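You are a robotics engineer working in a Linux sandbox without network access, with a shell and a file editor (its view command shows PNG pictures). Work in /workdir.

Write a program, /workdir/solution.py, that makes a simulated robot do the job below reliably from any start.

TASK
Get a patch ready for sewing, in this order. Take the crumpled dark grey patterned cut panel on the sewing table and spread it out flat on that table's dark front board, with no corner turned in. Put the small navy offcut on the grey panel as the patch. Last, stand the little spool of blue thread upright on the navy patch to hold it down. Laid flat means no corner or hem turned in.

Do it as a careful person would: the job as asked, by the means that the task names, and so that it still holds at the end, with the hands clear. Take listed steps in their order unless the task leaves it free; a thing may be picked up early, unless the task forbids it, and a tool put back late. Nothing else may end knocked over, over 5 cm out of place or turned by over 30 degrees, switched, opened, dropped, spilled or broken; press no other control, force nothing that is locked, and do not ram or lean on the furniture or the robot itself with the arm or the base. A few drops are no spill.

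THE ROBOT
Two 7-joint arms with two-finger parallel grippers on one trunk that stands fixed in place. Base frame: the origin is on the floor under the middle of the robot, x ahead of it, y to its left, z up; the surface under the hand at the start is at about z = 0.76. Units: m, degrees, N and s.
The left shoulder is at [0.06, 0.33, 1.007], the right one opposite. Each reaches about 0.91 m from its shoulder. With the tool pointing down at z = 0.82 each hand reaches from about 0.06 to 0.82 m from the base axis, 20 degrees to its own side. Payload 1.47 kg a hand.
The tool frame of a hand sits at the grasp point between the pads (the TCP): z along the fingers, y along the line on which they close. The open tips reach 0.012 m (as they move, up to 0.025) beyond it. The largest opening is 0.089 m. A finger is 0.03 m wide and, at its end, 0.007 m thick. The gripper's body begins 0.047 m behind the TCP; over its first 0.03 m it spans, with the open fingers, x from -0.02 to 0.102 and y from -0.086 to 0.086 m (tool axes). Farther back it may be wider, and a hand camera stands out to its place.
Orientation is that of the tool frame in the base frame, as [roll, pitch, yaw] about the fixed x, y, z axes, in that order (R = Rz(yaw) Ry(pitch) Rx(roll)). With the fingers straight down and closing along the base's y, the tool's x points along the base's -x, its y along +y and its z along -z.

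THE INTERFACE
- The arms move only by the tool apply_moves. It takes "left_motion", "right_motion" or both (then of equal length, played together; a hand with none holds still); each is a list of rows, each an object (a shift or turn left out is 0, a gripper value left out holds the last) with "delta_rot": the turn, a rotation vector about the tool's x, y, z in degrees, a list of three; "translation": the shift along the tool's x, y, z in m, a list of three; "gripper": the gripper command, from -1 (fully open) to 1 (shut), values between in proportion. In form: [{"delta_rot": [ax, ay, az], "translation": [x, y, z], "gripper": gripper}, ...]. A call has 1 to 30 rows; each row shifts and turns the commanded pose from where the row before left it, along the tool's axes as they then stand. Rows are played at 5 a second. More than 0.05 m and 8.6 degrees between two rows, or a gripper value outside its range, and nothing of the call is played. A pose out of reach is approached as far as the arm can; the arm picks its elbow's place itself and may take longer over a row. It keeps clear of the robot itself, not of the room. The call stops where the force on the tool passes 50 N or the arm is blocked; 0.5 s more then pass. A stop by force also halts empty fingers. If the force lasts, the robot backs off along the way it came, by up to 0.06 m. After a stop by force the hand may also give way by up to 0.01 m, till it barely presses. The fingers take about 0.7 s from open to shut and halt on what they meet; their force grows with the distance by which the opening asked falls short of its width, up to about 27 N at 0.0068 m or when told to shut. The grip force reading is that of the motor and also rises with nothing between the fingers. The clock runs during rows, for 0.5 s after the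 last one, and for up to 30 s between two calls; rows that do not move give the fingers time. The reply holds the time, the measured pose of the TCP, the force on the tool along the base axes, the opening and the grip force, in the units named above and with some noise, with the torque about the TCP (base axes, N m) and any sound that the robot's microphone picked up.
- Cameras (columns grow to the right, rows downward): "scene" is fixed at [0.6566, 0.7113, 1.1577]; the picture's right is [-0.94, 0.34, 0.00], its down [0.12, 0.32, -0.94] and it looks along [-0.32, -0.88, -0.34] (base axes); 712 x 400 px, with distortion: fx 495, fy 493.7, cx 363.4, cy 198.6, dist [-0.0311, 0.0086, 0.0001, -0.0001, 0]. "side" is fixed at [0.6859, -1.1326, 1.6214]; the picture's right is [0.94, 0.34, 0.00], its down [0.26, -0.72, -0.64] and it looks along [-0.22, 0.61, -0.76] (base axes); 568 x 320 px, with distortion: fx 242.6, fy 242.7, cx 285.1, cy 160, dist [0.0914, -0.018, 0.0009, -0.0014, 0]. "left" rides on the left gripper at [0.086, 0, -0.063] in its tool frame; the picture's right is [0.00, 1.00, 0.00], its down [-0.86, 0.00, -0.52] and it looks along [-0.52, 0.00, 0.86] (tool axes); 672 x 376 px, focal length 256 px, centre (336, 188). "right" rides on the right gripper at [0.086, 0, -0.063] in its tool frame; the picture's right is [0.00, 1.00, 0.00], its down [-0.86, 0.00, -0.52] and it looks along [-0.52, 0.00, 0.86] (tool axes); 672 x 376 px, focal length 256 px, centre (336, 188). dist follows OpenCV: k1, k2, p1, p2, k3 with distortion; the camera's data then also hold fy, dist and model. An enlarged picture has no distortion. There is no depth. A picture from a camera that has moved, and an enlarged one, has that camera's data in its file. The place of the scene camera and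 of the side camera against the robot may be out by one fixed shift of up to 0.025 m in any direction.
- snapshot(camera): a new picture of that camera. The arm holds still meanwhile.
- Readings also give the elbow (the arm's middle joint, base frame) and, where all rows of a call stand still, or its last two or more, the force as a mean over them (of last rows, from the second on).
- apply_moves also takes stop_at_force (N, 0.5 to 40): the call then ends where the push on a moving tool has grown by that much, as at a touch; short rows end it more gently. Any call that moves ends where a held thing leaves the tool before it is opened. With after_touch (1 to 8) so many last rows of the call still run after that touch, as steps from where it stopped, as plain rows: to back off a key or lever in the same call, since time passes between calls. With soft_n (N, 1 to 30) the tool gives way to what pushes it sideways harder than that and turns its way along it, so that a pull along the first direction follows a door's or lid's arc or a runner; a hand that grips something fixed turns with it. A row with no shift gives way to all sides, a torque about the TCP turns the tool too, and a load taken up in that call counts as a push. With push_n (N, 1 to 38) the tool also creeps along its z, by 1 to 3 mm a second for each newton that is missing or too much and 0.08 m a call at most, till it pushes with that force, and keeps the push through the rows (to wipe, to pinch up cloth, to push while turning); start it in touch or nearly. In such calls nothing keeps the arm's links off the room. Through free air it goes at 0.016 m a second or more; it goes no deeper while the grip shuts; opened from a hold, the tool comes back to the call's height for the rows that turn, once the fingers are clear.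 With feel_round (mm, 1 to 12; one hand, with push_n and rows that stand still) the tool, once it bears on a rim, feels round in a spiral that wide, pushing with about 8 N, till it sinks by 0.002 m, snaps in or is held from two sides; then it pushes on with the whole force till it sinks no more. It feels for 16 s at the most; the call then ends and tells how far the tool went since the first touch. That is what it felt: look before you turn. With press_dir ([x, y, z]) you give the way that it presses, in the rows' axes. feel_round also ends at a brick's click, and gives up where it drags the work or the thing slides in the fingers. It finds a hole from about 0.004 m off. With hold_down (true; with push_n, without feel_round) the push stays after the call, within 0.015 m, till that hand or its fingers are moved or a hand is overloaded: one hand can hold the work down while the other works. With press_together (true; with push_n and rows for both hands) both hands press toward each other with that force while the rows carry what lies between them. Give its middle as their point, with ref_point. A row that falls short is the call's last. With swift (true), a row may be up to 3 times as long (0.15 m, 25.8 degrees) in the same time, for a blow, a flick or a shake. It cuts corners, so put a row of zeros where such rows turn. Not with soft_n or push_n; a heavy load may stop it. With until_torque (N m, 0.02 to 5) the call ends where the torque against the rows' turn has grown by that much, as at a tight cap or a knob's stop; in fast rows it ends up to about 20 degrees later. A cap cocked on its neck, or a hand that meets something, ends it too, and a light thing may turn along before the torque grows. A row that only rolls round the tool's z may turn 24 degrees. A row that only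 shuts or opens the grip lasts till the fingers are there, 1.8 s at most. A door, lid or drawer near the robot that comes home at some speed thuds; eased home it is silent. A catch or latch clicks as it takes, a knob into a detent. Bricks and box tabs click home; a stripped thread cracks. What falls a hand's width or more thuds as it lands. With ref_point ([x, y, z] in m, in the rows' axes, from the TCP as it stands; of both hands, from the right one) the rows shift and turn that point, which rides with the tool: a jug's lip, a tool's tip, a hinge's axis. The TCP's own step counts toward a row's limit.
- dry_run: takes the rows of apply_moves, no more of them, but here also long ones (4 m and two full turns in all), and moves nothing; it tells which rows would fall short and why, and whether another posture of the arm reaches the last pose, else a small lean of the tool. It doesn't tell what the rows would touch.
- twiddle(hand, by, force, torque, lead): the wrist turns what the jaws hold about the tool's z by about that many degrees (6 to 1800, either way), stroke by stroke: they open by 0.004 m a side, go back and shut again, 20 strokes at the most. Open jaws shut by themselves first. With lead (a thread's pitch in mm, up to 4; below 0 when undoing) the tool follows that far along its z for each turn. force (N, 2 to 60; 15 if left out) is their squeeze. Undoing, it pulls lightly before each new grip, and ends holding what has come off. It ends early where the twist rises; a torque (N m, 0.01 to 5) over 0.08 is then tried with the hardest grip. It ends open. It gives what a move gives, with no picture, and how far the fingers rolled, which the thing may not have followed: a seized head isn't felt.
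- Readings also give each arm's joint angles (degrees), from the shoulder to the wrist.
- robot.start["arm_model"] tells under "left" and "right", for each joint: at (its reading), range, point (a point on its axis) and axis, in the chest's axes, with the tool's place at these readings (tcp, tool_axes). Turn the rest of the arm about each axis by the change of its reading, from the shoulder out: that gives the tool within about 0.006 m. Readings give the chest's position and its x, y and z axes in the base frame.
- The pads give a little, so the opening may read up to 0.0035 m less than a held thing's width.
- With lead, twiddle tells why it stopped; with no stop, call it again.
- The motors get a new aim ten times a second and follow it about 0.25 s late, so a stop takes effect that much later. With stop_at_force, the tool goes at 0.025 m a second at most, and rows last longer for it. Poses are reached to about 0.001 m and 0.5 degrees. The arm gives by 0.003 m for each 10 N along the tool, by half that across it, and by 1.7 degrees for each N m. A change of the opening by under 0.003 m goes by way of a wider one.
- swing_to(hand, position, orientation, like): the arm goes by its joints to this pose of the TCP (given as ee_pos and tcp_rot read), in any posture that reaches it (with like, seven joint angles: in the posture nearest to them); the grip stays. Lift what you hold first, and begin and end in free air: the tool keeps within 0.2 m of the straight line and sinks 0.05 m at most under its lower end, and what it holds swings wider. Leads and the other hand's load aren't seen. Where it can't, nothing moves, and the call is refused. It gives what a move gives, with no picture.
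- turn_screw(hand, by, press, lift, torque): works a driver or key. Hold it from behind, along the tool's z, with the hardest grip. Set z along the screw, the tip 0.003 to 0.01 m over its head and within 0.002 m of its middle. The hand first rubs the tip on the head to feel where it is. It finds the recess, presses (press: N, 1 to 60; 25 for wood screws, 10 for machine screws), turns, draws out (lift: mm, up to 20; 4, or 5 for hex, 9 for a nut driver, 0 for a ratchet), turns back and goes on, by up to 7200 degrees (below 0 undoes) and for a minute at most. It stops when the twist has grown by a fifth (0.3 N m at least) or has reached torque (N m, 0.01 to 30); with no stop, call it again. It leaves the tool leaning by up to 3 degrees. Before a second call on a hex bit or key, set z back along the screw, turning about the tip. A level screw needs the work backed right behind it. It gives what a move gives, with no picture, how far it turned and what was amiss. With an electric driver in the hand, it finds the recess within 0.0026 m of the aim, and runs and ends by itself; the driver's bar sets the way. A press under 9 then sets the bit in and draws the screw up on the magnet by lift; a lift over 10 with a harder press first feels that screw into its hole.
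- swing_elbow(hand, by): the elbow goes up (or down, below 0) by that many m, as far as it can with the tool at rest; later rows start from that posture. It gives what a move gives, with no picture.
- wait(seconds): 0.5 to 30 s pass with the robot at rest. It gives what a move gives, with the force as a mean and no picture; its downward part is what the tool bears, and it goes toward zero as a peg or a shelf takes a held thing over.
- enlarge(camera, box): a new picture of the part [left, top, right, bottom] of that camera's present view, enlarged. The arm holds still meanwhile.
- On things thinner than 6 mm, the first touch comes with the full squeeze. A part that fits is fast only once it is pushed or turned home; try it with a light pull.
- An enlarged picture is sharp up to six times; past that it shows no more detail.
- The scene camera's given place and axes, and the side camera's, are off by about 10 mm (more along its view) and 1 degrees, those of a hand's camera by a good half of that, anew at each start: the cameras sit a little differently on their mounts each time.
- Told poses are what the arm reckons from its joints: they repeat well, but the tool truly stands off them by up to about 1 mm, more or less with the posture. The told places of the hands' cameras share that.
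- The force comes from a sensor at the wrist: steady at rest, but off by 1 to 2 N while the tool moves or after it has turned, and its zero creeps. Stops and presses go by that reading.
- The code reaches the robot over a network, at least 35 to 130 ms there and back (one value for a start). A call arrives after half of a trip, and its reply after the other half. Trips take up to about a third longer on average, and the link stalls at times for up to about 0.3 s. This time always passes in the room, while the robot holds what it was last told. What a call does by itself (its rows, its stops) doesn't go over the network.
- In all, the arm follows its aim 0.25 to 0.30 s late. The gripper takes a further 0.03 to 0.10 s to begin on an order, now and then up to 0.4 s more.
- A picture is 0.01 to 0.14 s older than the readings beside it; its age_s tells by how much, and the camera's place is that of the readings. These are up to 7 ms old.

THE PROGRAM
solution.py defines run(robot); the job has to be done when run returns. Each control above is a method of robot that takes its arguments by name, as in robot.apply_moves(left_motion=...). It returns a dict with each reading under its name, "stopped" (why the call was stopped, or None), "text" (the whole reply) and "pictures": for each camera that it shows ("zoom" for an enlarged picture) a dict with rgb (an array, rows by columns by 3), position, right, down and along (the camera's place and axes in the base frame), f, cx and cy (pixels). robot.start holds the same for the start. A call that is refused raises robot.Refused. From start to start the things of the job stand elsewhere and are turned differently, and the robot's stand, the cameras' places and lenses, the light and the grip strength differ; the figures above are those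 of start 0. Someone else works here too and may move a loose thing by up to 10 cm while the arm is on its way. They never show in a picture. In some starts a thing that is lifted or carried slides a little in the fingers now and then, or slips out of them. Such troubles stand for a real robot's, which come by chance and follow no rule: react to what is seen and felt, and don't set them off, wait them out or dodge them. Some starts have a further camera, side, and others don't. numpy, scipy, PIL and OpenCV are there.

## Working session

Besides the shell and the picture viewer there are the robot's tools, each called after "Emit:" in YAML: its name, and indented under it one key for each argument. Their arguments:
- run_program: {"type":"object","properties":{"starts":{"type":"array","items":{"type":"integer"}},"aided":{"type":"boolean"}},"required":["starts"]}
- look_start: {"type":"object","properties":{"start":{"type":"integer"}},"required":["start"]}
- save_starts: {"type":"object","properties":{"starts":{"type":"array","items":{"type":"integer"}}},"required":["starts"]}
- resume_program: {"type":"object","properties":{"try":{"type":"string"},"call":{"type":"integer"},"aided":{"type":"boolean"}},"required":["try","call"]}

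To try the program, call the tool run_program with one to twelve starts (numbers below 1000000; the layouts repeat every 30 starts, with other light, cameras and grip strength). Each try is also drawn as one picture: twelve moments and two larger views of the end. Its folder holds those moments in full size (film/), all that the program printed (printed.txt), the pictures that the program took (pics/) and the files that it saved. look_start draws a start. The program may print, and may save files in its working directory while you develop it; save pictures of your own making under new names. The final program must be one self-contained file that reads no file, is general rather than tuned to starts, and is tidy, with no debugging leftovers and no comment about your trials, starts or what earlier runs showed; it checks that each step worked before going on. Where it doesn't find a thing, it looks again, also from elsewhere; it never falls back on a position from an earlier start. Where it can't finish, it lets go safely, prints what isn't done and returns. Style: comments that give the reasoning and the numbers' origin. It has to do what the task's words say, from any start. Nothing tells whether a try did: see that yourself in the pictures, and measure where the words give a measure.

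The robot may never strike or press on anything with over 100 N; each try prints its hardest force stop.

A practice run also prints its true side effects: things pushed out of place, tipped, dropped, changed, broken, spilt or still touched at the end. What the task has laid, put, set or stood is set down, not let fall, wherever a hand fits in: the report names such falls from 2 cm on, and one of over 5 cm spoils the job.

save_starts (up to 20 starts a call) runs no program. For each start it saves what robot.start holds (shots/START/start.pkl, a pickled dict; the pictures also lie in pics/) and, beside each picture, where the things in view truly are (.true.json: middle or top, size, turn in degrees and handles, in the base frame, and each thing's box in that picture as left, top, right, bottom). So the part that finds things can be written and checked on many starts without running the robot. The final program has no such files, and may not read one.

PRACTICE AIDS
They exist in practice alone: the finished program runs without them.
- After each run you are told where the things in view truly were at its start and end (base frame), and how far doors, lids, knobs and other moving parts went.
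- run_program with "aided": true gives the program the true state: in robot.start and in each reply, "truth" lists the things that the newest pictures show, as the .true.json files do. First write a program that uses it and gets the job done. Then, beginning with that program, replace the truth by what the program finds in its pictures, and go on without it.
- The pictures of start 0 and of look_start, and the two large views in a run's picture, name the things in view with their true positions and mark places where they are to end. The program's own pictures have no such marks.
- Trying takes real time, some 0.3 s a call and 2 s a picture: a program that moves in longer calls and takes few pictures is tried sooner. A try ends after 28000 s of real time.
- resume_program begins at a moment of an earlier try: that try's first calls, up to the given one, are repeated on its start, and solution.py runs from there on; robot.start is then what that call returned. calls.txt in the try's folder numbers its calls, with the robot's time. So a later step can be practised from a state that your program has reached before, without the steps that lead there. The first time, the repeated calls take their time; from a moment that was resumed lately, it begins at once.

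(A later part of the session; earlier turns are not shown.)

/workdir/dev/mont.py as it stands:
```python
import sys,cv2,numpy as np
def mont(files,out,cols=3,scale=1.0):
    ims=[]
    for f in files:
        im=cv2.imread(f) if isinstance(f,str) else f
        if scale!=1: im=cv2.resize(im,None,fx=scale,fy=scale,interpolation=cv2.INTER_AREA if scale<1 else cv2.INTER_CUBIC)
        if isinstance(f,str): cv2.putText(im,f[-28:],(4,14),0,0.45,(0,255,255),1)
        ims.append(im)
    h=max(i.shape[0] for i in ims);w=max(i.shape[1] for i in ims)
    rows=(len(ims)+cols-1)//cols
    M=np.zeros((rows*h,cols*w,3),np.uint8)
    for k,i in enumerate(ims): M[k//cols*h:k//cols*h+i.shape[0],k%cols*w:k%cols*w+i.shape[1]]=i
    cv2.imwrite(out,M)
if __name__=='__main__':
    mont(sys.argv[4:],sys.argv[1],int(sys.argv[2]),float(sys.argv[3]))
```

```bash
cd /workdir; cut -c1-230 runs/009_start0/log.txt | head -120
```

```text
1 snapshot right
      TRUE ['grey cut panel', [0.582, 0.131, 0.769], [[0.505, 0.182, 0.76], [0.5, 0.08, 0.76], [0.653, 0.084, 0.76], [0.665, 0.165, 0.761]], 0.59, 0.787]
      TRUE ['navy offcut', [0.38, -0.292, 0.761], [[0.341, -0.264, 0.76], [0.349, -0.323, 0.761], [0.418, -0.321, 0.76], [0.41, -0.263, 0.767]], 1.0, 0.767]
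      TRUE ['thread spool', [0.334, -0.098, 0.781], 0]
      TRUE ['thread spool', [0.305, -0.46, 0.781], 0]
2 2.6 r [0.3993, -0.31, 0.97] [179.9, 9.9, 119.9] F -0.5 gap 0.0889 0.1  
3 snapshot right
4 4.8 r [0.3805, -0.3093, 0.9294] [179.9, 14.8, 165.0] F -0.4 gap 0.0889 0.0  
5 snapshot right
6 6.5 r [0.3999, -0.3704, 1.0203] [-179.8, -14.6, 167.3] F 0.1 gap 0.0889 0.1  
7 snapshot right
8 snapshot left
9 10.8 l [0.3996, 0.0601, 0.9701] [180.0, 10.2, -119.8] F 0.9 gap 0.0889 0.0  
10 snapshot left
11 12.9 l [0.3807, 0.0602, 0.93] [-179.8, 14.9, -165.1] F -0.6 gap 0.0889 0.1  
12 snapshot left
13 14.9 l [0.3992, 0.1204, 1.0204] [180.0, -14.9, 179.9] F 0.4 gap 0.0889 0.1  
14 snapshot left
   SEE offcut [ 0.38  -0.292] share 0.942 gaps [1. 5. 2. 6.]; red_spool [ 0.3045 -0.4596] None fit 0.90; spool [ 0.3337 -0.0969] None fit 0.93
   SEE red_spool [ 0.3039 -0.4605] None fit 0.89
   SEE offcut [ 0.38  -0.292] share 0.982 gaps [2. 6. 1. 4.]; red_spool [ 0.304 -0.459] None fit 0.83
   SEE offcut [ 0.38  -0.292] share 0.951 gaps [2. 5. 2. 5.]; red_spool [ 0.3039 -0.4596] None fit 0.94; spool [ 0.334  -0.0977] None fit 0.91
   SEE panel [0.581 0.14 ] share 0.497 gaps [ 2. 15. 11.  3.]
   SEE 
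   SEE panel [0.589 0.142] share 0.505 gaps [ 3. 32. 14. 10.]
   SEE panel [0.581 0.138] share 0.497 gaps [ 3. 29. 16.  7.]; spool [ 0.3342 -0.0981] None fit 0.90
15 21.6 l [0.5236, 0.1404, 0.8596] [-180.0, -0.3, 180.0] F -0.3 gap 0.0889 0.0  
16 snapshot left
   SEE panel [0.579 0.135] share 0.527 gaps [ 6. 23. 31.  3.]
17 23.5 l [0.5225, 0.1423, 0.8295] [-179.9, 0.1, -180.0] F -0.4 gap 0.0402 0.0  
18 24.9 l [0.522, 0.142, 0.7965] [-179.9, 0.1, -180.0] F -0.4 gap 0.0402 0.1  
19 26.5 l [0.5226, 0.1419, 0.7855] [-179.9, 0.1, -180.0] F 0.4 gap 0.0402 0.3 {'stop_at_force': 2.5} stopped in row 4 (left hand): touch
      TRUE ['grey cut panel', [0.582, 0.131, 0.769], [[0.505, 0.182, 0.76], [0.5, 0.08, 0.76], [0.653, 0.084, 0.76], [0.665, 0.166, 0.761]], 0.6, 0.786]
20 32.7 l [0.5234, 0.1413, 0.7861] [180.0, 0.1, -179.9] F 3.8 gap 0.0023 3.8 {'push_n': 4.0} 
      TRUE ['grey cut panel', [0.581, 0.135, 0.769], [[0.506, 0.162, 0.76], [0.496, 0.095, 0.76], [0.652, 0.084, 0.76], [0.663, 0.182, 0.76]], 0.55, 0.791]
21 33.8 l [0.5219, 0.1414, 0.7881] [180.0, 0.0, -179.9] F 0.3 gap 0.0023 3.8  
      TRUE ['grey cut panel', [0.581, 0.136, 0.77], [[0.506, 0.167, 0.761], [0.495, 0.096, 0.76], [0.652, 0.084, 0.76], [0.662, 0.181, 0.76]], 0.55, 0.793]
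22 35.3 l [0.5124, 0.1478, 0.8151] [180.0, 0.0, -179.9] F -0.1 gap 0.0023 3.4  
      TRUE ['grey cut panel', [0.568, 0.149, 0.78], [[0.499, 0.168, 0.771], [0.484, 0.114, 0.76], [0.648, 0.091, 0.76], [0.63, 0.189, 0.76]], 0.56, 0.82]
23 37.4 l [0.4013, 0.1468, 0.8145] [179.9, 0.0, 180.0] F -0.1 gap 0.0023 3.4  
      TRUE ['grey cut panel', [0.455, 0.154, 0.778], [[0.388, 0.166, 0.77], [0.375, 0.112, 0.76], [0.542, 0.109, 0.763], [0.514, 0.194, 0.761]], 0.55, 0.819]
24 39.6 l [0.2791, 0.1417, 0.7948] [179.9, 0.0, 180.0] F 0.4 gap 0.0023 3.2  
      TRUE ['grey cut panel', [0.337, 0.142, 0.769], [[0.268, 0.168, 0.761], [0.253, 0.098, 0.762], [0.42, 0.089, 0.762], [0.411, 0.183, 0.761]], 0.6, 0.8]
25 41.1 l [0.2799, 0.1414, 0.7861] [-180.0, 0.0, 180.0] F 1.3 gap 0.0023 3.5 {'stop_at_force': 2.5} stopped in row 4 (left hand): touch
      TRUE ['grey cut panel', [0.336, 0.142, 0.766], [[0.268, 0.169, 0.762], [0.252, 0.097, 0.763], [0.419, 0.088, 0.762], [0.411, 0.179, 0.76]], 0.6, 0.791]
26 44.3 l [0.2799, 0.1414, 0.7822] [-180.0, 0.1, -179.8] F 5.2 gap 0.0605 1.0 {'push_n': 4.0} 
      TRUE ['grey cut panel', [0.336, 0.137, 0.765], [[0.275, 0.2, 0.764], [0.257, 0.069, 0.762], [0.423, 0.081, 0.763], [0.409, 0.172, 0.76]], 0.77, 0.788]
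27 46.0 l [0.2794, 0.1417, 0.8579] [-180.0, 0.1, -179.9] F -0.4 gap 0.0605 0.1  
      TRUE ['grey cut panel', [0.336, 0.137, 0.765], [[0.274, 0.2, 0.767], [0.257, 0.069, 0.762], [0.422, 0.081, 0.763], [0.409, 0.172, 0.76]], 0.77, 0.787]
28 47.4 l [0.3744, 0.1423, 0.9496] [180.0, -11.8, -179.8] F -0.1 gap 0.0889 0.1  
29 snapshot left
   SEE panel [0.336 0.13 ] share 0.799 gaps [24.  7.  7. 13.]; spool [ 0.3334 -0.0984] None fit 0.85
30 49.4 l [0.3363, 0.0835, 0.8605] [-179.8, -0.3, -178.6] F 0.2 gap 0.0 21.4  
31 51.3 l [0.3368, 0.0838, 0.7969] [-179.8, -0.3, -178.6] F 0.0 gap 0.0 21.4  
32 52.8 l [0.3373, 0.0827, 0.7858] [-179.8, -0.3, -178.6] F 0.5 gap 0.0 21.6 {'stop_at_force': 2.5} stopped in row 4 (left hand): touch
      TRUE ['grey cut panel', [0.336, 0.137, 0.765], [[0.274, 0.2, 0.767], [0.257, 0.069, 0.762], [0.423, 0.081, 0.763], [0.409, 0.172, 0.76]], 0.77, 0.787]
33 53.6 l [0.3368, 0.0829, 0.7858] [-179.8, -0.2, -178.6] F 2.2 gap 0.0 21.9 {'push_n': 4.0, 'hold_down': True} 
      TRUE ['grey cut panel', [0.336, 0.137, 0.765], [[0.274, 0.2, 0.767], [0.257, 0.069, 0.762], [0.422, 0.08, 0.763], [0.409, 0.171, 0.76]], 0.77, 0.788]
34 56.1 l [0.3397, 0.012, 0.7854] [-179.9, -0.3, -178.5] F 3.0 gap 0.0 21.6 {'push_n': 4.0} 
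      TRUE ['grey cut panel', [0.336, 0.075, 0.761], [[0.245, 0.142, 0.762], [0.26, -0.002, 0.762], [0.425, 0.01, 0.763], [0.41, 0.152, 0.76]], 1.0, 0.766]
35 57.8 l [0.3391, 0.0116, 0.8581] [-179.8, -0.3, -178.6] F -0.7 gap 0.0 22.3  
      TRUE ['grey cut panel', [0.336, 0.076, 0.761], [[0.245, 0.142, 0.762], [0.26, -0.002, 0.762], [0.425, 0.01, 0.763], [0.41, 0.152, 0.76]], 0.99, 0.766]
36 59.2 l [0.3719, 0.0824, 0.9507] [179.8, -11.9, 180.0] F 0.1 gap 0.0889 0.0  
37 snapshot left
   SEE panel [0.336 0.076] share 1.048 gaps [ 2.  7.  4. 10.]; spool [ 0.3335 -0.0986] None fit 0.90
38 62.1 l [0.3297, 0.3922, 1.0198] [-180.0, 0.2, -161.1] F 0.5 gap 0.0889 0.0  
39 63.8 r [0.3795, -0.2911, 0.8606] [179.9, -0.2, -179.3] F 0.2 gap 0.0889 0.1  
40 snapshot right
   SEE offcut [ 0.38  -0.292] share 0.993 gaps [2. 5. 1. 3.]
41 66.0 r [0.3808, -0.293, 0.8299] [-179.9, 0.3, -179.3] F 0.3 gap 0.0215 0.0  
42 67.5 r [0.3809, -0.2929, 0.7964] [-179.9, 0.3, -179.3] F 0.3 gap 0.0215 0.2  
43 69.1 r [0.3814, -0.2932, 0.7866] [-179.9, 0.3, -179.3] F 1.7 gap 0.0215 0.1 {'stop_at_force': 2.5} stopped in row 4 (right hand): touch
      TRUE ['navy offcut', [0.381, -0.292, 0.761], [[0.342, -0.264, 0.76], [0.35, -0.323, 0.761], [0.419, -0.321, 0.76], [0.41, -0.263, 0.768]], 1.0, 0.768]
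44 75.4 r [0.3806, -0.2928, 0.7862] [180.0, 0.3, -179.3] F 4.0 gap 0.0023 5.7 {'push_n': 4.0} 
      TRUE ['navy offcut', [0.38, -0.293, 0.762], [[0.342, -0.272, 0.76], [0.35, -0.315, 0.761], [0.417, -0.315, 0.762], [0.409, -0.269, 0.765]], 0.74, 0.769]
45 76.4 r [0.3812, -0.2932, 0.7899] [180.0, 0.3, -179.3] F 0.1 gap 0.0023 4.9  
      TRUE ['navy offcut', [0.381, -0.293, 0.763], [[0.342, -0.272, 0.76], [0.35, -0.316, 0.76], [0.419, -0.315, 0.76], [0.411, -0.27, 0.763]], 0.77, 0.773]
46 77.9 r [0.381, -0.2934, 0.8199] [-180.0, 0.4, -179.3] F 0.0 gap 0.0023 5.2  
      TRUE ['navy offcut', [0.381, -0.293, 0.787], [[0.342, -0.278, 0.78], [0.35, -0.306, 0.774], [0.419, -0.308, 0.778], [0.41, -0.276, 0.778]], 0.5, 0.802]
47 80.1 r [0.4029, -0.1029, 0.8195] [-179.9, 0.3, -179.3] F -0.4 gap 0.0023 5.4  
      TRUE ['navy offcut', [0.403, -0.102, 0.787], [[0.364, -0.088, 0.779], [0.372, -0.115, 0.774], [0.441, -0.117, 0.777], [0.432, -0.085, 0.778]], 0.47, 0.802]
48 82.4 r [0.3357, 0.0762, 0.8203] [-179.8, 0.2, -179.3] F 0.0 gap 0.0023 5.2  
      TRUE ['navy offcut', [0.336, 0.076, 0.788], [[0.297, 0.091, 0.78], [0.304, 0.064, 0.775], [0.373, 0.061, 0.778], [0.365, 0.094, 0.779]], 0.51, 0.802]
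49 83.6 r [0.3358, 0.0755, 0.7973] [-179.8, 0.2, -179.3] F -0.1 gap 0.0023 5.2  
      TRUE ['grey cut panel', [0.336, 0.076, 0.761], [[0.245, 0.142, 0.762], [0.26, -0.002, 0.762], [0.425, 0.009, 0.763], [0.41, 0.152, 0.76]], 1.0, 0.766]
      TRUE ['navy offcut', [0.336, 0.076, 0.767], [[0.297, 0.094, 0.763], [0.303, 0.06, 0.762], [0.373, 0.056, 0.762], [0.365, 0.096, 0.761]], 0.66, 0.78]
50 85.2 r [0.336, 0.0763, 0.7867] [-179.8, 0.2, -179.3] F 1.6 gap 0.0023 5.7 {'stop_at_force': 2.5} stopped in row 5 (right hand): touch
      TRUE ['grey cut panel', [0.337, 0.076, 0.761], [[0.245, 0.143, 0.762], [0.261, -0.002, 0.762], [0.426, 0.01, 0.763], [0.41, 0.153, 0.76]], 1.0, 0.765]
      TRUE ['navy offcut', [0.336, 0.076, 0.763], [[0.297, 0.097, 0.764], [0.306, 0.055, 0.766], [0.374, 0.054, 0.762], [0.366, 0.1, 0.765]], 0.8, 0.772]
51 87.6 r [0.3355, 0.076, 0.7863] [-179.9, 0.3, -179.2] F 4.7 gap 0.0355 0.0 {'push_n': 4.0} 
      TRUE ['grey cut panel', [0.337, 0.076, 0.761], [[0.245, 0.142, 0.762], [0.261, -0.003, 0.762], [0.426, 0.011, 0.763], [0.41, 0.153, 0.76]], 1.0, 0.765]
      TRUE ['navy offcut', [0.336, 0.077, 0.762], [[0.296, 0.103, 0.763], [0.305, 0.045, 0.764], [0.375, 0.05, 0.762], [0.365, 0.107, 0.769]], 1.0, 0.769]
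52 89.3 r [0.3358, 0.0756, 0.8579] [-179.8, 0.3, -179.2] F 0.3 gap 0.0355 0.1  
      TRUE ['grey cut panel', [0.336, 0.076, 0.761], [[0.244, 0.142, 0.762], [0.261, -0.003, 0.762], [0.426, 0.011, 0.763], [0.41, 0.154, 0.76]], 1.0, 0.765]
      TRUE ['navy offcut', [0.336, 0.077, 0.762], [[0.296, 0.104, 0.764], [0.305, 0.046, 0.763], [0.375, 0.05, 0.762], [0.365, 0.107, 0.768]], 1.0, 0.768]
53 90.7 r [0.3662, 0.0752, 0.95] [180.0, -12.3, 180.0] F 0.0 gap 0.0889 0.1  
54 snapshot right
   SEE offcut [0.335 0.077] share 1.042 gaps [2. 5. 2. 5.]; panel [0.335 0.076] share 1.047 gaps [2. 5. 4. 9.]; spool [ 0.3327 -0.0985] None fit 0.87
55 93.1 r [0.3331, -0.0977, 0.8606] [-180.0, 0.1, -180.0] F 0.1 gap 0.0889 0.0  
56 snapshot right
   SEE spool [ 0.3335 -0.0977] None fit 0.91
57 95.1 r [0.3336, -0.0983, 0.835] [-179.9, 0.1, -180.0] F 0.3 gap 0.0519 0.1  
58 97.7 r [0.3338, -0.0968, 0.7912] [-179.9, 0.1, -180.0] F 0.0 gap 0.0519 0.1 {'stop_at_force': 5} 
59 snapshot right
   SEE 
60 100.3 r [0.3336, -0.0969, 0.8605] [-180.0, 0.1, -180.0] F -0.2 gap 0.0519 0.0  
61 101.6 r [0.3296, -0.0963, 0.9503] [179.9, -12.0, 180.0] F -0.3 gap 0.0889 0.0  
62 snapshot right
   SEE offcut [0.336 0.08 ] share 1.067 gaps [3. 6. 2. 2.]; spool [ 0.3331 -0.0981] None fit 0.85
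63 103.6 r [0.3335, -0.0988, 0.8599] [-179.8, -0.2, 179.8] F 0.0 gap 0.0889 0.0  
64 snapshot right
   SEE spool [ 0.3336 -0.0979] None fit 0.90
65 105.6 r [0.3339, -0.0979, 0.8345] [179.7, 0.0, -179.7] F 0.1 gap 0.0519 0.1  
66 108.3 r [0.334, -0.0979, 0.7928] [179.7, 0.0, -179.7] F -0.2 gap 0.0519 0.1 {'stop_at_force': 5} 
67 snapshot right
   SEE 
68 110.5 r [0.3341, -0.0976, 0.8593] [179.7, 0.0, -179.7] F -0.3 gap 0.0519 0.0  
69 112.0 r [0.3289, -0.0969, 0.95] [-179.9, -11.7, -179.8] F -0.1 gap 0.0889 0.0  
70 snapshot right
   SEE offcut [0.336 0.08 ] share 1.076 gaps [3. 5. 2. 3.]; spool [ 0.3337 -0.0984] None fit 0.89
```

View /workdir/runs/009_start3/film.png

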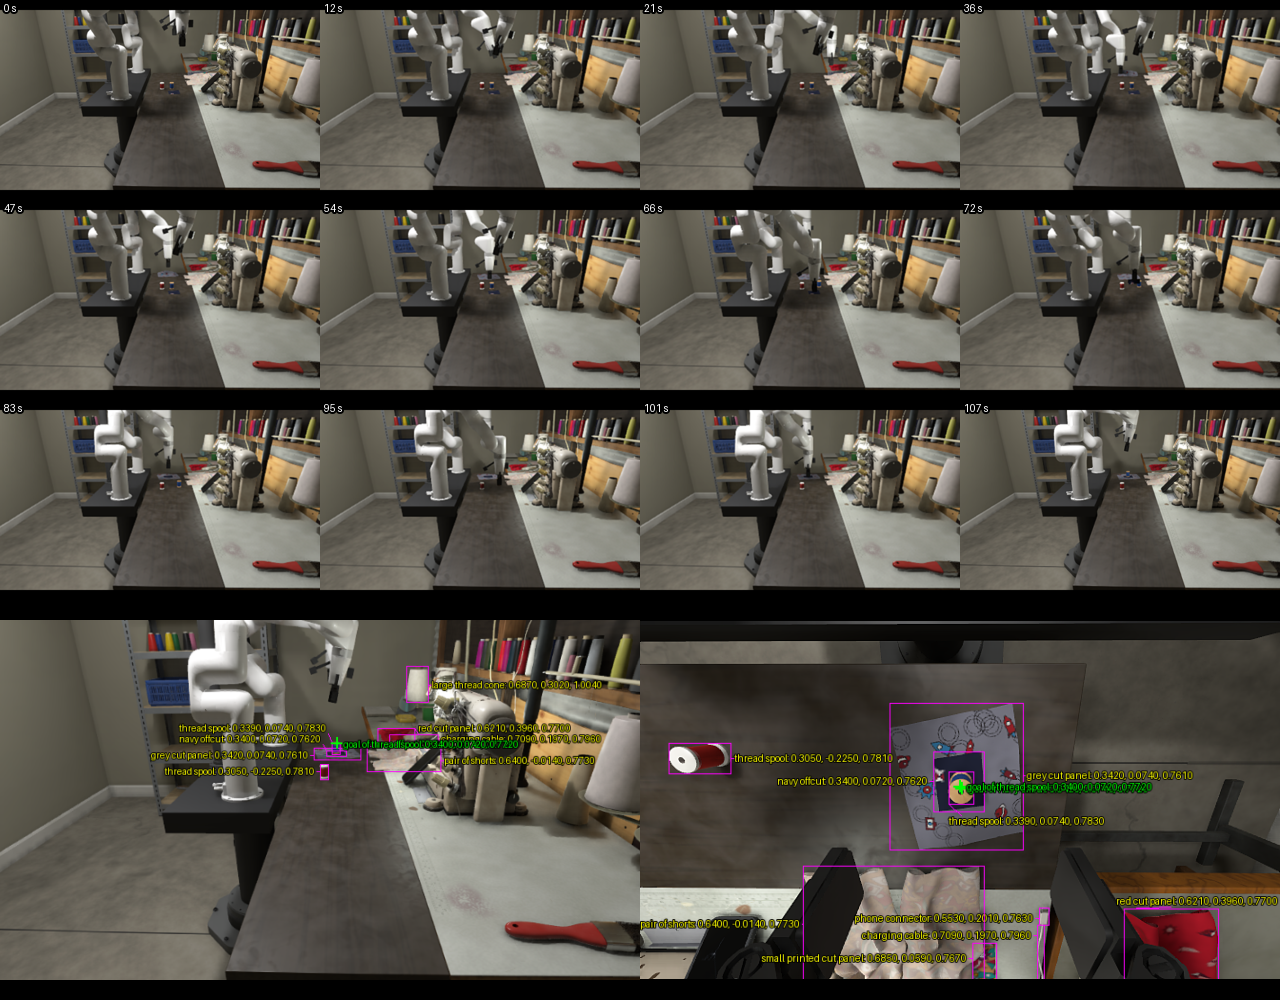

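```bash
cd /workdir && ls runs/009_start0/pics | grep png | tr '\n' ' '; grep -v TRUE runs/009_start10/log.txt | cut -c1-170 | sed -n 22,200p | awk '{print}' | head -150
```

```text
000_left.png 000_right.png 000_scene.png 000_side.png 001_right.png 003_right.png 005_right.png 008_right.png 009_left.png 011_left.png 014_left.png 016_left.png 019_left.png 035_left.png 045_left.png 049_right.png 067_right.png 070_right.png 073_right.png 077_right.png 079_right.png 083_right.png 086_right.png 089_right.png 092_right.png 096_right.png 098_right.png 102_right.png 105_right.png 107_right.png 111_right.png 114_right.png    SEE panel [0.627 0.135] share 0.477 gaps [ 4. 21. 25.  2.]; spool [0.3327 0.0301] None fit 0.82
15 20.4 l [0.3322, 0.0313, 0.859] [179.8, -0.3, -179.9] F 0.0 gap 0.0888 0.0  
16 snapshot left
   SEE spool [0.3345 0.0301] None fit 0.94
17 22.1 l [0.3349, 0.0306, 0.8353] [179.9, 0.2, -179.9] F 0.0 gap 0.052 0.0  
18 24.7 l [0.335, 0.03, 0.792] [179.9, 0.2, -179.9] F 0.0 gap 0.052 0.0 {'stop_at_force': 5} 
19 snapshot left
   SEE spool [0.2885 0.0718] None fit 0.89
20 26.9 l [0.334, 0.0292, 0.86] [179.9, 0.2, -179.9] F -0.2 gap 0.052 0.1  
21 28.3 l [0.3639, 0.0296, 0.9499] [180.0, -11.7, -180.0] F 0.2 gap 0.0888 0.0  
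22 snapshot left
   SEE red_spool [ 0.3538 -0.2529] None fit 0.86; spool [0.2877 0.0709] None fit 0.84
23 30.1 l [0.2876, 0.0711, 0.8601] [179.8, -0.2, 179.9] F -0.1 gap 0.0888 0.1  
24 snapshot left
   SEE spool [0.2888 0.0705] None fit 0.93
25 31.9 l [0.289, 0.0703, 0.8355] [-179.6, 0.2, 179.8] F -0.1 gap 0.052 0.1  
26 34.5 l [0.2886, 0.0712, 0.7918] [-179.7, 0.1, 179.8] F 0.5 gap 0.052 0.0 {'stop_at_force': 5} 
27 snapshot left
   SEE spool [0.2886 0.071 ] None fit 0.81
28 36.5 l [0.2888, 0.071, 0.7923] [-179.6, 0.2, 179.8] F 0.6 gap 0.0272 27.6  
29 37.7 l [0.2885, 0.0711, 0.8045] [-179.7, 0.1, 179.8] F -0.2 gap 0.0272 27.7  
30 40.0 l [0.4049, -0.1079, 0.8045] [-179.7, 0.0, 179.9] F 0.1 gap 0.0272 28.0  
31 41.5 l [0.4048, -0.1073, 0.7925] [-179.7, 0.0, 179.9] F 0.3 gap 0.0272 27.7 {'stop_at_force': 2.5} stopped in row 5 (left hand): touch
32 43.3 l [0.4046, -0.1072, 0.7923] [-179.7, 0.0, 179.9] F -0.2 gap 0.0516 0.1  
33 45.1 l [0.4043, -0.1077, 0.8594] [-179.7, 0.0, 179.9] F -0.2 gap 0.0516 0.1  
34 46.6 l [0.4343, -0.1076, 0.9503] [179.9, -12.0, -180.0] F -0.3 gap 0.0888 0.1  
35 snapshot left
   SEE offcut [ 0.429 -0.296] share 0.962 gaps [6. 3. 7. 1.]; red_spool [ 0.3538 -0.2522] None fit 0.91; spool [ 0.4045 -0.107 ] None fit 0.94
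36 49.3 l [0.5734, 0.1404, 0.8605] [-179.9, 0.0, -180.0] F -0.3 gap 0.0888 0.0  
37 snapshot left
   SEE panel [0.63  0.133] share 0.526 gaps [ 5.  9. 29.  3.]
38 51.4 l [0.5741, 0.1403, 0.8302] [-179.9, 0.1, -180.0] F 0.0 gap 0.0396 0.1  
39 52.7 l [0.5738, 0.1413, 0.7966] [-179.9, 0.1, -180.0] F 0.0 gap 0.0396 0.2  
40 54.1 l [0.5746, 0.1407, 0.7856] [-179.9, 0.1, -180.0] F 0.8 gap 0.0396 0.0 {'stop_at_force': 2.5} stopped in row 4 (left hand): touch
41 60.3 l [0.5744, 0.1404, 0.786] [-180.0, 0.3, 180.0] F 3.2 gap 0.0023 8.7 {'push_n': 4.0} 
42 61.3 l [0.5739, 0.1406, 0.7883] [179.9, 0.1, 180.0] F -0.1 gap 0.0023 7.9  
43 62.7 l [0.5641, 0.1465, 0.8149] [179.9, 0.1, 180.0] F -0.3 gap 0.0023 8.4  
44 64.6 l [0.4514, 0.1451, 0.8149] [179.9, -0.2, 180.0] F -0.3 gap 0.0023 8.2  
45 66.8 l [0.3298, 0.1411, 0.7951] [179.8, -0.2, 180.0] F -0.1 gap 0.0023 8.6  
46 68.2 l [0.3307, 0.1409, 0.7864] [179.9, -0.2, 180.0] F 1.4 gap 0.0023 8.8 {'stop_at_force': 2.5} stopped in row 4 (left hand): touch
47 72.4 l [0.3306, 0.1408, 0.7824] [179.9, 0.1, -179.9] F 5.0 gap 0.0605 1.3 {'push_n': 4.0} 
48 74.0 l [0.3299, 0.1412, 0.8584] [179.8, 0.1, -179.9] F -0.1 gap 0.0601 0.1  
49 75.3 l [0.4252, 0.1414, 0.9497] [179.9, -12.0, 179.9] F 0.3 gap 0.0888 0.1  
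50 snapshot left
   SEE panel [0.389 0.128] share 0.969 gaps [12.  4.  7. 15.]; spool [ 0.4036 -0.1088] None fit 0.84
51 77.2 l [0.3869, 0.0686, 0.8604] [-179.8, -0.3, 178.3] F 0.0 gap 0.0 21.5  
52 79.0 l [0.3879, 0.0686, 0.7962] [-179.8, -0.3, 178.3] F 0.0 gap 0.0 22.0  
53 80.4 l [0.3884, 0.0685, 0.7859] [-179.8, -0.3, 178.3] F 0.9 gap 0.0 22.2 {'stop_at_force': 2.5} stopped in row 4 (left hand): touch
54 81.1 l [0.3878, 0.0686, 0.7859] [-179.8, -0.2, 178.3] F 2.2 gap 0.0 22.1 {'push_n': 4.0, 'hold_down': True} 
55 83.1 l [0.3855, 0.0106, 0.7858] [-179.8, -0.3, 178.3] F 3.6 gap 0.0 22.0 {'push_n': 4.0} 
56 84.7 l [0.3848, 0.0099, 0.8584] [-179.7, -0.3, 178.3] F -0.3 gap 0.0 22.5  
57 86.1 l [0.4226, 0.0819, 0.9504] [179.9, -11.8, 179.8] F 0.4 gap 0.0888 0.0  
58 snapshot left
   SEE panel [0.385 0.075] share 1.046 gaps [ 8.  4. 10.  2.]; spool [ 0.4036 -0.1085] None fit 0.88
59 89.2 l [0.3302, 0.3925, 1.02] [-179.8, 0.0, -161.1] F 0.4 gap 0.0888 0.0  
60 90.7 r [0.4289, -0.2961, 0.8602] [-179.9, -0.1, 179.2] F 0.1 gap 0.0888 0.1  
61 snapshot right
   SEE offcut [ 0.431 -0.292] share 0.992 gaps [2. 5. 2. 3.]; red_spool [ 0.3548 -0.2492] None fit 0.89
62 92.6 r [0.4315, -0.2919, 0.8297] [-179.9, 0.3, -180.0] F 0.2 gap 0.0216 0.1  
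63 94.0 r [0.4308, -0.2921, 0.7974] [-179.9, 0.1, -180.0] F 0.1 gap 0.0216 0.0  
64 95.5 r [0.4318, -0.2911, 0.7864] [-179.9, 0.2, -180.0] F 1.2 gap 0.0216 0.1 {'stop_at_force': 2.5} stopped in row 5 (right hand): touch
65 101.7 r [0.4317, -0.2918, 0.7859] [-179.9, 0.2, -180.0] F 3.6 gap 0.0023 4.3 {'push_n': 4.0} 
66 102.6 r [0.4314, -0.2915, 0.7893] [-179.9, 0.2, -180.0] F -0.1 gap 0.0023 3.4  
67 104.0 r [0.4309, -0.2917, 0.8199] [-179.9, 0.2, -180.0] F -0.1 gap 0.0023 4.2  
68 106.2 r [0.4746, -0.1115, 0.8199] [-179.9, 0.1, -180.0] F 0.3 gap 0.0023 3.9  
69 108.4 r [0.3837, 0.0755, 0.8213] [-179.9, 0.2, -179.9] F -0.1 gap 0.0023 4.4  
70 109.6 r [0.3839, 0.0757, 0.7964] [-179.9, 0.2, -180.0] F 0.0 gap 0.0023 3.6  
71 110.9 r [0.3836, 0.0759, 0.7873] [-179.9, 0.2, -180.0] F 1.3 gap 0.0023 3.5 {'stop_at_force': 2.5} stopped in row 4 (right hand): touch
72 113.5 r [0.3846, 0.0758, 0.7865] [179.8, 0.4, -180.0] F 3.0 gap 0.0364 0.1 {'push_n': 4.0} 
73 115.1 r [0.3849, 0.0755, 0.8582] [179.8, 0.4, -179.9] F 0.0 gap 0.0364 0.2  
74 116.5 r [0.4148, 0.0762, 0.9495] [-179.8, -12.3, -179.9] F -0.1 gap 0.0888 0.0  
75 snapshot right
   SEE offcut [0.384 0.054] share 0.614 gaps [6. 2. 8. 2.]; panel [0.384 0.057] share 1.050 gaps [ 7.  4. 11.  2.]; spool [ 0.404  -0.1074] None fit 0.89
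76 118.3 r [0.3839, 0.0541, 0.8607] [-179.9, 0.1, 179.7] F -0.1 gap 0.0888 0.1  
77 snapshot right
   SEE offcut [0.387 0.054] share 0.644 gaps [6. 5. 6. 2.]; spool [ 0.4046 -0.1075] None fit 0.85
78 120.4 r [0.3872, 0.0548, 0.829] [179.9, -0.1, -180.0] F 0.0 gap 0.0216 0.0  
79 121.8 r [0.3867, 0.055, 0.7965] [179.9, -0.1, -180.0] F 0.1 gap 0.0216 0.1  
80 123.2 r [0.3869, 0.0554, 0.7871] [179.9, 0.0, -180.0] F 1.0 gap 0.0216 0.1 {'stop_at_force': 2.5} stopped in row 4 (right hand): touch
81 129.4 r [0.3875, 0.0549, 0.7864] [179.9, 0.1, 180.0] F 3.1 gap 0.0036 4.6 {'push_n': 4.0} 
82 130.3 r [0.3872, 0.0547, 0.7898] [179.9, 0.1, 180.0] F -0.1 gap 0.0032 3.8  
83 131.7 r [0.3869, 0.0543, 0.8203] [179.9, 0.1, 180.0] F -0.3 gap 0.0032 4.3  
84 132.7 r [0.3844, 0.0569, 0.8203] [179.9, 0.1, 180.0] F -0.1 gap 0.0032 3.7  
85 133.9 r [0.3834, 0.0569, 0.796] [179.9, 0.1, 180.0] F 0.0 gap 0.0032 3.6  
86 135.3 r [0.3837, 0.0574, 0.7869] [179.9, 0.1, 180.0] F 1.1 gap 0.0032 3.9 {'stop_at_force': 2.5} stopped in row 4 (right hand): touch
87 138.3 r [0.3838, 0.0577, 0.7863] [179.7, 0.0, -179.8] F 3.5 gap 0.0356 0.1 {'push_n': 4.0} 
88 139.8 r [0.3836, 0.0572, 0.8583] [179.8, -0.1, -179.9] F -0.1 gap 0.0356 0.0  
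89 141.2 r [0.4139, 0.0574, 0.9494] [179.8, -11.9, 180.0] F -0.1 gap 0.0888 0.1  
90 snapshot right
   SEE offcut [0.38  0.057] share 0.819 gaps [4. 7. 6. 8.]; panel [0.384 0.057] share 1.056 gaps [ 7.  5. 11.  3.]; spool [ 0.4044 -0.1067] None fit 0.92
91 143.1 r [0.38, 0.0574, 0.8603] [-179.8, 0.0, -177.9] F 0.0 gap 0.0888 0.0  
92 snapshot right
   SEE offcut [0.384 0.058] share 0.882 gaps [ 4.  5.  9. 12.]; spool [ 0.4046 -0.1067] None fit 0.84
93 145.2 r [0.384, 0.0571, 0.8291] [-179.8, -0.1, -176.1] F 0.0 gap 0.0216 0.0  
94 146.6 r [0.3839, 0.0576, 0.798] [-179.8, -0.1, -176.1] F -0.1 gap 0.0216 0.1  
95 148.0 r [0.3841, 0.0578, 0.7873] [-179.8, -0.1, -176.1] F 1.0 gap 0.0216 0.1 {'stop_at_force': 2.5} stopped in row 5 (right hand): touch
96 154.2 r [0.3841, 0.0579, 0.7865] [-179.9, 0.1, -176.1] F 5.0 gap 0.0023 8.0 {'push_n': 4.0} 
97 155.2 r [0.3839, 0.0576, 0.7888] [-179.9, 0.0, -176.1] F -0.1 gap 0.0023 7.7  
98 156.6 r [0.3839, 0.0571, 0.8203] [-179.9, 0.1, -176.1] F -0.2 gap 0.0023 8.0  
99 157.5 r [0.3846, 0.058, 0.8203] [-180.0, 0.1, -176.1] F 0.1 gap 0.0023 8.2  
100 158.7 r [0.3837, 0.0575, 0.7966] [-179.9, 0.0, -176.1] F 0.1 gap 0.0023 8.1  
101 160.1 r [0.3841, 0.0585, 0.7869] [-180.0, 0.0, -176.1] F 1.2 gap 0.0023 8.2 {'stop_at_force': 2.5} stopped in row 4 (right hand): touch
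102 163.1 r [0.3844, 0.0583, 0.7864] [-180.0, -0.1, -176.0] F 3.9 gap 0.036 0.2 {'push_n': 4.0} 
103 164.7 r [0.3839, 0.0574, 0.859] [179.9, -0.1, -176.0] F -0.2 gap 0.0364 0.1  
104 166.0 r [0.4138, 0.0575, 0.9496] [-179.9, -12.0, -179.8] F -0.1 gap 0.0884 0.2  
105 snapshot right
   SEE offcut [0.381 0.058] share 1.039 gaps [2. 5. 3. 5.]; panel [0.385 0.057] share 1.057 gaps [ 1.  7.  5. 10.]; red_spool [ 0.3549 -0.2531] None fit 0.77; spool [ 0.4
106 168.3 r [0.4034, -0.1064, 0.8599] [179.7, -0.1, 179.8] F 0.0 gap 0.0884 0.1  
107 snapshot right
   SEE red_spool [ 0.3546 -0.2502] None fit 0.83; spool [ 0.4046 -0.1052] None fit 0.92
108 170.5 r [0.4051, -0.1055, 0.8351] [-179.6, 0.2, 179.8] F -0.1 gap 0.0516 0.2  
109 173.1 r [0.4041, -0.1045, 0.7916] [-179.6, 0.2, 179.8] F 0.1 gap 0.0516 0.1 {'stop_at_force': 5} 
110 snapshot right
   SEE 
111 175.5 r [0.4038, -0.105, 0.861] [-179.6, 0.2, 179.8] F 0.1 gap 0.0516 0.0  
112 176.8 r [0.3741, -0.1048, 0.9497] [179.8, -12.0, -179.9] F 0.1 gap 0.0884 0.1  
113 snapshot right
   SEE offcut [0.382 0.061] share 1.056 gaps [2. 6. 3. 4.]; red_spool [ 0.3551 -0.2502] None fit 0.92; spool [ 0.4045 -0.1053] None fit 0.93
114 179.0 r [0.404, -0.1053, 0.8597] [-179.7, -0.4, -179.9] F 0.2 gap 0.0888 0.2  
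115 snapshot right
   SEE red_spool [ 0.3547 -0.2504] None fit 0.83; spool [ 0.4046 -0.1052] None fit 0.93
116 181.2 r [0.4046, -0.105, 0.835] [179.8, 0.3, -179.9] F 0.0 gap 0.0516 0.0  
117 183.8 r [0.4052, -0.1054, 0.792] [179.8, 0.2, -180.0] F 0.0 gap 0.0516 0.1 {'stop_at_force': 5} 
118 snapshot right
   SEE spool [ 0.4048 -0.1053] None fit 0.65
119 186.0 r [0.4054, -0.105, 0.7922] [179.8, 0.3, -180.0] F 0.1 gap 0.0272 28.0  
120 187.1 r [0.4051, -0.105, 0.8044] [179.8, 0.3, -179.9] F -0.4 gap 0.0272 28.6  
121 189.1 r [0.3818, 0.0608, 0.8053] [179.8, 0.3, -179.9] F -0.2 gap 0.0268 28.1  
122 190.5 r [0.3816, 0.0608, 0.7973] [179.8, 0.2, -179.9] F 1.0 gap 0.0268 27.7 {'stop_at_force': 2.5} stopped in row 4 (right hand): touch
123 192.0 r [0.3817, 0.0607, 0.7972] [179.8, 0.2, -179.9] F 0.1 gap 0.0516 0.0  
124 193.8 r [0.3815, 0.0612, 0.8598] [179.8, 0.3, -179.9] F 0.0 gap 0.0516 0.0  
125 195.2 r [0.3521, 0.0612, 0.9501] [179.9, -12.2, 179.8] F -0.1 gap 0.0888 0.0  
126 snapshot right
   SEE offcut [0.381 0.058] share 1.060 gaps [4. 6. 3. 6.]; panel [0.385 0.057] share 1.060 gaps [ 6.  5. 11.  2.]; red_spool [ 0.3552 -0.2511] None fit 0.81; spool [0.38
127 196.7 l [0.3305, 0.3922, 1.02] [-179.8, 0.0, -161.1] F 0.8 gap 0.0888 0.0  
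128 197.7 r [0.3515, 0.0616, 0.9802] [180.0, -12.2, 179.8] F -0.1 gap 0.0888 0.1  
```

```bash
cd /workdir && awk '/^(16|17|18|19) /{print;p=1;next} /^20 /{p=0} p' runs/009_start10/log.txt | cut -c1-200; awk '/^58 /{p=1} /^91 /{p=0} p' runs/009_start10/log.txt | cut -c1-200; ls runs/009_start10/pics | grep png | tr '\n' ' '; grep -n . runs/009_start10/calls.txt | sed -n 95,125p | cut -c1-200
```

```text
16 snapshot left
   SEE spool [0.3345 0.0301] None fit 0.94
17 22.1 l [0.3349, 0.0306, 0.8353] [179.9, 0.2, -179.9] F 0.0 gap 0.052 0.0  
      TRUE ['thread spool', [0.287, 0.071, 0.781], 0]
18 24.7 l [0.335, 0.03, 0.792] [179.9, 0.2, -179.9] F 0.0 gap 0.052 0.0 {'stop_at_force': 5} 
19 snapshot left
   SEE spool [0.2885 0.0718] None fit 0.89
58 snapshot left
   SEE panel [0.385 0.075] share 1.046 gaps [ 8.  4. 10.  2.]; spool [ 0.4036 -0.1085] None fit 0.88
59 89.2 l [0.3302, 0.3925, 1.02] [-179.8, 0.0, -161.1] F 0.4 gap 0.0888 0.0  
60 90.7 r [0.4289, -0.2961, 0.8602] [-179.9, -0.1, 179.2] F 0.1 gap 0.0888 0.1  
61 snapshot right
   SEE offcut [ 0.431 -0.292] share 0.992 gaps [2. 5. 2. 3.]; red_spool [ 0.3548 -0.2492] None fit 0.89
62 92.6 r [0.4315, -0.2919, 0.8297] [-179.9, 0.3, -180.0] F 0.2 gap 0.0216 0.1  
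63 94.0 r [0.4308, -0.2921, 0.7974] [-179.9, 0.1, -180.0] F 0.1 gap 0.0216 0.0  
64 95.5 r [0.4318, -0.2911, 0.7864] [-179.9, 0.2, -180.0] F 1.2 gap 0.0216 0.1 {'stop_at_force': 2.5} stopped in row 5 (right hand): touch
      TRUE ['navy offcut', [0.431, -0.292, 0.761], [[0.392, -0.264, 0.76], [0.4, -0.323, 0.761], [0.469, -0.32, 0.76], [0.46, -0.263, 0.768]], 1.0, 0.768]
65 101.7 r [0.4317, -0.2918, 0.7859] [-179.9, 0.2, -180.0] F 3.6 gap 0.0023 4.3 {'push_n': 4.0} 
      TRUE ['navy offcut', [0.431, -0.292, 0.762], [[0.392, -0.271, 0.763], [0.401, -0.316, 0.761], [0.468, -0.315, 0.761], [0.46, -0.27, 0.764]], 0.75, 0.768]
66 102.6 r [0.4314, -0.2915, 0.7893] [-179.9, 0.2, -180.0] F -0.1 gap 0.0023 3.4  
      TRUE ['navy offcut', [0.431, -0.292, 0.763], [[0.393, -0.269, 0.76], [0.4, -0.315, 0.761], [0.468, -0.314, 0.76], [0.461, -0.269, 0.763]], 0.82, 0.772]
67 104.0 r [0.4309, -0.2917, 0.8199] [-179.9, 0.2, -180.0] F -0.1 gap 0.0023 4.2  
      TRUE ['navy offcut', [0.43, -0.292, 0.787], [[0.392, -0.282, 0.775], [0.399, -0.302, 0.773], [0.467, -0.31, 0.782], [0.46, -0.277, 0.776]], 0.44, 0.802]
68 106.2 r [0.4746, -0.1115, 0.8199] [-179.9, 0.1, -180.0] F 0.3 gap 0.0023 3.9  
      TRUE ['navy offcut', [0.474, -0.113, 0.787], [[0.436, -0.102, 0.775], [0.443, -0.122, 0.773], [0.511, -0.131, 0.782], [0.504, -0.1, 0.774]], 0.43, 0.802]
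69 108.4 r [0.3837, 0.0755, 0.8213] [-179.9, 0.2, -179.9] F -0.1 gap 0.0023 4.4  
      TRUE ['navy offcut', [0.383, 0.075, 0.788], [[0.345, 0.085, 0.776], [0.352, 0.065, 0.775], [0.42, 0.057, 0.783], [0.413, 0.087, 0.775]], 0.43, 0.803]
70 109.6 r [0.3839, 0.0757, 0.7964] [-179.9, 0.2, -180.0] F 0.0 gap 0.0023 3.6  
      TRUE ['navy offcut', [0.384, 0.074, 0.767], [[0.346, 0.092, 0.762], [0.351, 0.062, 0.761], [0.42, 0.054, 0.763], [0.415, 0.09, 0.763]], 0.61, 0.779]
71 110.9 r [0.3836, 0.0759, 0.7873] [-179.9, 0.2, -180.0] F 1.3 gap 0.0023 3.5 {'stop_at_force': 2.5} stopped in row 4 (right hand): touch
      TRUE ['grey cut panel', [0.383, 0.072, 0.761], [[0.303, 0.151, 0.762], [0.296, 0.007, 0.763], [0.461, -0.007, 0.763], [0.467, 0.137, 0.761]], 0.99, 0.767]
      TRUE ['navy offcut', [0.383, 0.072, 0.763], [[0.345, 0.088, 0.762], [0.352, 0.055, 0.766], [0.42, 0.053, 0.762], [0.414, 0.085, 0.763]], 0.59, 0.772]
72 113.5 r [0.3846, 0.0758, 0.7865] [179.8, 0.4, -180.0] F 3.0 gap 0.0364 0.1 {'push_n': 4.0} 
      TRUE ['grey cut panel', [0.384, 0.057, 0.761], [[0.304, 0.137, 0.762], [0.296, -0.007, 0.763], [0.461, -0.023, 0.763], [0.468, 0.121, 0.761]], 0.99, 0.766]
      TRUE ['navy offcut', [0.384, 0.057, 0.763], [[0.346, 0.073, 0.762], [0.354, 0.04, 0.769], [0.422, 0.038, 0.764], [0.415, 0.069, 0.763]], 0.58, 0.771]
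73 115.1 r [0.3849, 0.0755, 0.8582] [179.8, 0.4, -179.9] F 0.0 gap 0.0364 0.2  
      TRUE ['grey cut panel', [0.384, 0.056, 0.761], [[0.304, 0.136, 0.762], [0.296, -0.008, 0.763], [0.461, -0.023, 0.763], [0.468, 0.121, 0.761]], 0.99, 0.766]
      TRUE ['navy offcut', [0.384, 0.055, 0.765], [[0.346, 0.072, 0.762], [0.352, 0.036, 0.762], [0.422, 0.037, 0.762], [0.415, 0.069, 0.762]], 0.66, 0.778]
74 116.5 r [0.4148, 0.0762, 0.9495] [-179.8, -12.3, -179.9] F -0.1 gap 0.0888 0.0  
75 snapshot right
   SEE offcut [0.384 0.054] share 0.614 gaps [6. 2. 8. 2.]; panel [0.384 0.057] share 1.050 gaps [ 7.  4. 11.  2.]; spool [ 0.404  -0.1074] None fit 0.89
76 118.3 r [0.3839, 0.0541, 0.8607] [-179.9, 0.1, 179.7] F -0.1 gap 0.0888 0.1  
77 snapshot right
   SEE offcut [0.387 0.054] share 0.644 gaps [6. 5. 6. 2.]; spool [ 0.4046 -0.1075] None fit 0.85
78 120.4 r [0.3872, 0.0548, 0.829] [179.9, -0.1, -180.0] F 0.0 gap 0.0216 0.0  
79 121.8 r [0.3867, 0.055, 0.7965] [179.9, -0.1, -180.0] F 0.1 gap 0.0216 0.1  
80 123.2 r [0.3869, 0.0554, 0.7871] [179.9, 0.0, -180.0] F 1.0 gap 0.0216 0.1 {'stop_at_force': 2.5} stopped in row 4 (right hand): touch
      TRUE ['navy offcut', [0.384, 0.055, 0.765], [[0.346, 0.072, 0.762], [0.352, 0.036, 0.762], [0.422, 0.037, 0.761], [0.415, 0.069, 0.762]], 0.66, 0.778]
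81 129.4 r [0.3875, 0.0549, 0.7864] [179.9, 0.1, 180.0] F 3.1 gap 0.0036 4.6 {'push_n': 4.0} 
      TRUE ['grey cut panel', [0.384, 0.057, 0.762], [[0.305, 0.136, 0.762], [0.299, -0.008, 0.762], [0.461, -0.019, 0.763], [0.467, 0.121, 0.761]], 0.97, 0.77]
      TRUE ['navy offcut', [0.385, 0.055, 0.767], [[0.358, 0.078, 0.768], [0.354, 0.041, 0.761], [0.415, 0.041, 0.771], [0.415, 0.061, 0.761]], 0.37, 0.782]
82 130.3 r [0.3872, 0.0547, 0.7898] [179.9, 0.1, 180.0] F -0.1 gap 0.0032 3.8  
      TRUE ['grey cut panel', [0.384, 0.057, 0.761], [[0.304, 0.136, 0.762], [0.297, -0.008, 0.763], [0.462, -0.021, 0.763], [0.468, 0.122, 0.761]], 0.99, 0.766]
      TRUE ['navy offcut', [0.384, 0.054, 0.769], [[0.351, 0.073, 0.765], [0.356, 0.039, 0.761], [0.414, 0.039, 0.771], [0.414, 0.061, 0.762]], 0.37, 0.784]
83 131.7 r [0.3869, 0.0543, 0.8203] [179.9, 0.1, 180.0] F -0.3 gap 0.0032 4.3  
      TRUE ['navy offcut', [0.384, 0.054, 0.798], [[0.348, 0.066, 0.788], [0.356, 0.04, 0.789], [0.417, 0.04, 0.796], [0.413, 0.06, 0.79]], 0.32, 0.814]
84 132.7 r [0.3844, 0.0569, 0.8203] [179.9, 0.1, 180.0] F -0.1 gap 0.0032 3.7  
      TRUE ['navy offcut', [0.381, 0.056, 0.798], [[0.345, 0.069, 0.788], [0.353, 0.042, 0.789], [0.415, 0.042, 0.796], [0.411, 0.063, 0.79]], 0.33, 0.814]
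85 133.9 r [0.3834, 0.0569, 0.796] [179.9, 0.1, 180.0] F 0.0 gap 0.0032 3.6  
      TRUE ['navy offcut', [0.381, 0.057, 0.774], [[0.344, 0.069, 0.764], [0.352, 0.042, 0.765], [0.414, 0.042, 0.772], [0.41, 0.063, 0.766]], 0.33, 0.79]
86 135.3 r [0.3837, 0.0574, 0.7869] [179.9, 0.1, 180.0] F 1.1 gap 0.0032 3.9 {'stop_at_force': 2.5} stopped in row 4 (right hand): touch
      TRUE ['grey cut panel', [0.384, 0.058, 0.761], [[0.304, 0.137, 0.762], [0.297, -0.008, 0.763], [0.462, -0.021, 0.763], [0.468, 0.123, 0.761]], 0.99, 0.766]
      TRUE ['navy offcut', [0.381, 0.057, 0.767], [[0.349, 0.076, 0.762], [0.352, 0.043, 0.761], [0.411, 0.044, 0.772], [0.41, 0.065, 0.761]], 0.39, 0.782]
87 138.3 r [0.3838, 0.0577, 0.7863] [179.7, 0.0, -179.8] F 3.5 gap 0.0356 0.1 {'push_n': 4.0} 
      TRUE ['grey cut panel', [0.384, 0.058, 0.761], [[0.304, 0.136, 0.762], [0.297, -0.008, 0.763], [0.463, -0.021, 0.763], [0.468, 0.123, 0.761]], 0.99, 0.766]
      TRUE ['navy offcut', [0.38, 0.057, 0.766], [[0.343, 0.08, 0.763], [0.352, 0.028, 0.764], [0.419, 0.037, 0.765], [0.41, 0.082, 0.762]], 0.83, 0.776]
88 139.8 r [0.3836, 0.0572, 0.8583] [179.8, -0.1, -179.9] F -0.1 gap 0.0356 0.0  
      TRUE ['grey cut panel', [0.384, 0.057, 0.761], [[0.303, 0.135, 0.762], [0.297, -0.009, 0.763], [0.463, -0.021, 0.763], [0.467, 0.123, 0.761]], 0.99, 0.766]
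      TRUE ['navy offcut', [0.38, 0.057, 0.766], [[0.342, 0.079, 0.763], [0.351, 0.029, 0.762], [0.419, 0.039, 0.762], [0.41, 0.081, 0.763]], 0.83, 0.775]
89 141.2 r [0.4139, 0.0574, 0.9494] [179.8, -11.9, 180.0] F -0.1 gap 0.0888 0.1  
90 snapshot right
   SEE offcut [0.38  0.057] share 0.819 gaps [4. 7. 6. 8.]; panel [0.384 0.057] share 1.056 gaps [ 7.  5. 11.  3.]; spool [ 0.4044 -0.1067] None fit 0.92
000_left.png 000_right.png 000_scene.png 000_side.png 001_right.png 003_right.png 005_right.png 008_right.png 009_left.png 011_left.png 014_left.png 016_left.png 019_left.png 022_left.png 026_left.png 028_left.png 032_left.png 042_left.png 044_left.png 061_left.png 071_left.png 075_right.png 092_right.png 094_right.png 110_right.png 112_right.png 128_right.png 130_right.png 133_right.png 137_right.png 139_right.png 142_right.png 151_right.png 95:95 148.0 s apply_moves
96:96 154.2 s apply_moves
97:97 155.2 s apply_moves
98:98 156.6 s apply_moves
99:99 157.5 s apply_moves
100:100 158.7 s apply_moves
101:101 160.1 s apply_moves
102:102 163.1 s apply_moves
103:103 164.7 s apply_moves
104:104 166.0 s apply_moves
105:105 166.1 s snapshot
106:106 168.3 s apply_moves
107:107 168.4 s snapshot
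108:108 170.5 s apply_moves
109:109 173.1 s apply_moves
110:110 173.1 s snapshot
111:111 175.5 s apply_moves
112:112 176.8 s apply_moves
113:113 176.9 s snapshot
114:114 179.0 s apply_moves
115:115 179.0 s snapshot
116:116 181.2 s apply_moves
117:117 183.8 s apply_moves
118:118 183.8 s snapshot
119:119 186.0 s apply_moves
120:120 187.1 s apply_moves
121:121 189.1 s apply_moves
122:122 190.5 s apply_moves
123:123 192.0 s apply_moves
124:124 193.8 s apply_moves
125:125 195.2 s apply_moves
```

```bash
cd /workdir && python3 dev/mont.py /tmp/m.png 3 0.7 runs/009_start0/pics/{070,073}_right.png runs/009_start10/pics/{133,142}_right.png runs/009_start10/pics/{092,110}_right.png
```

```text
(no output)
```

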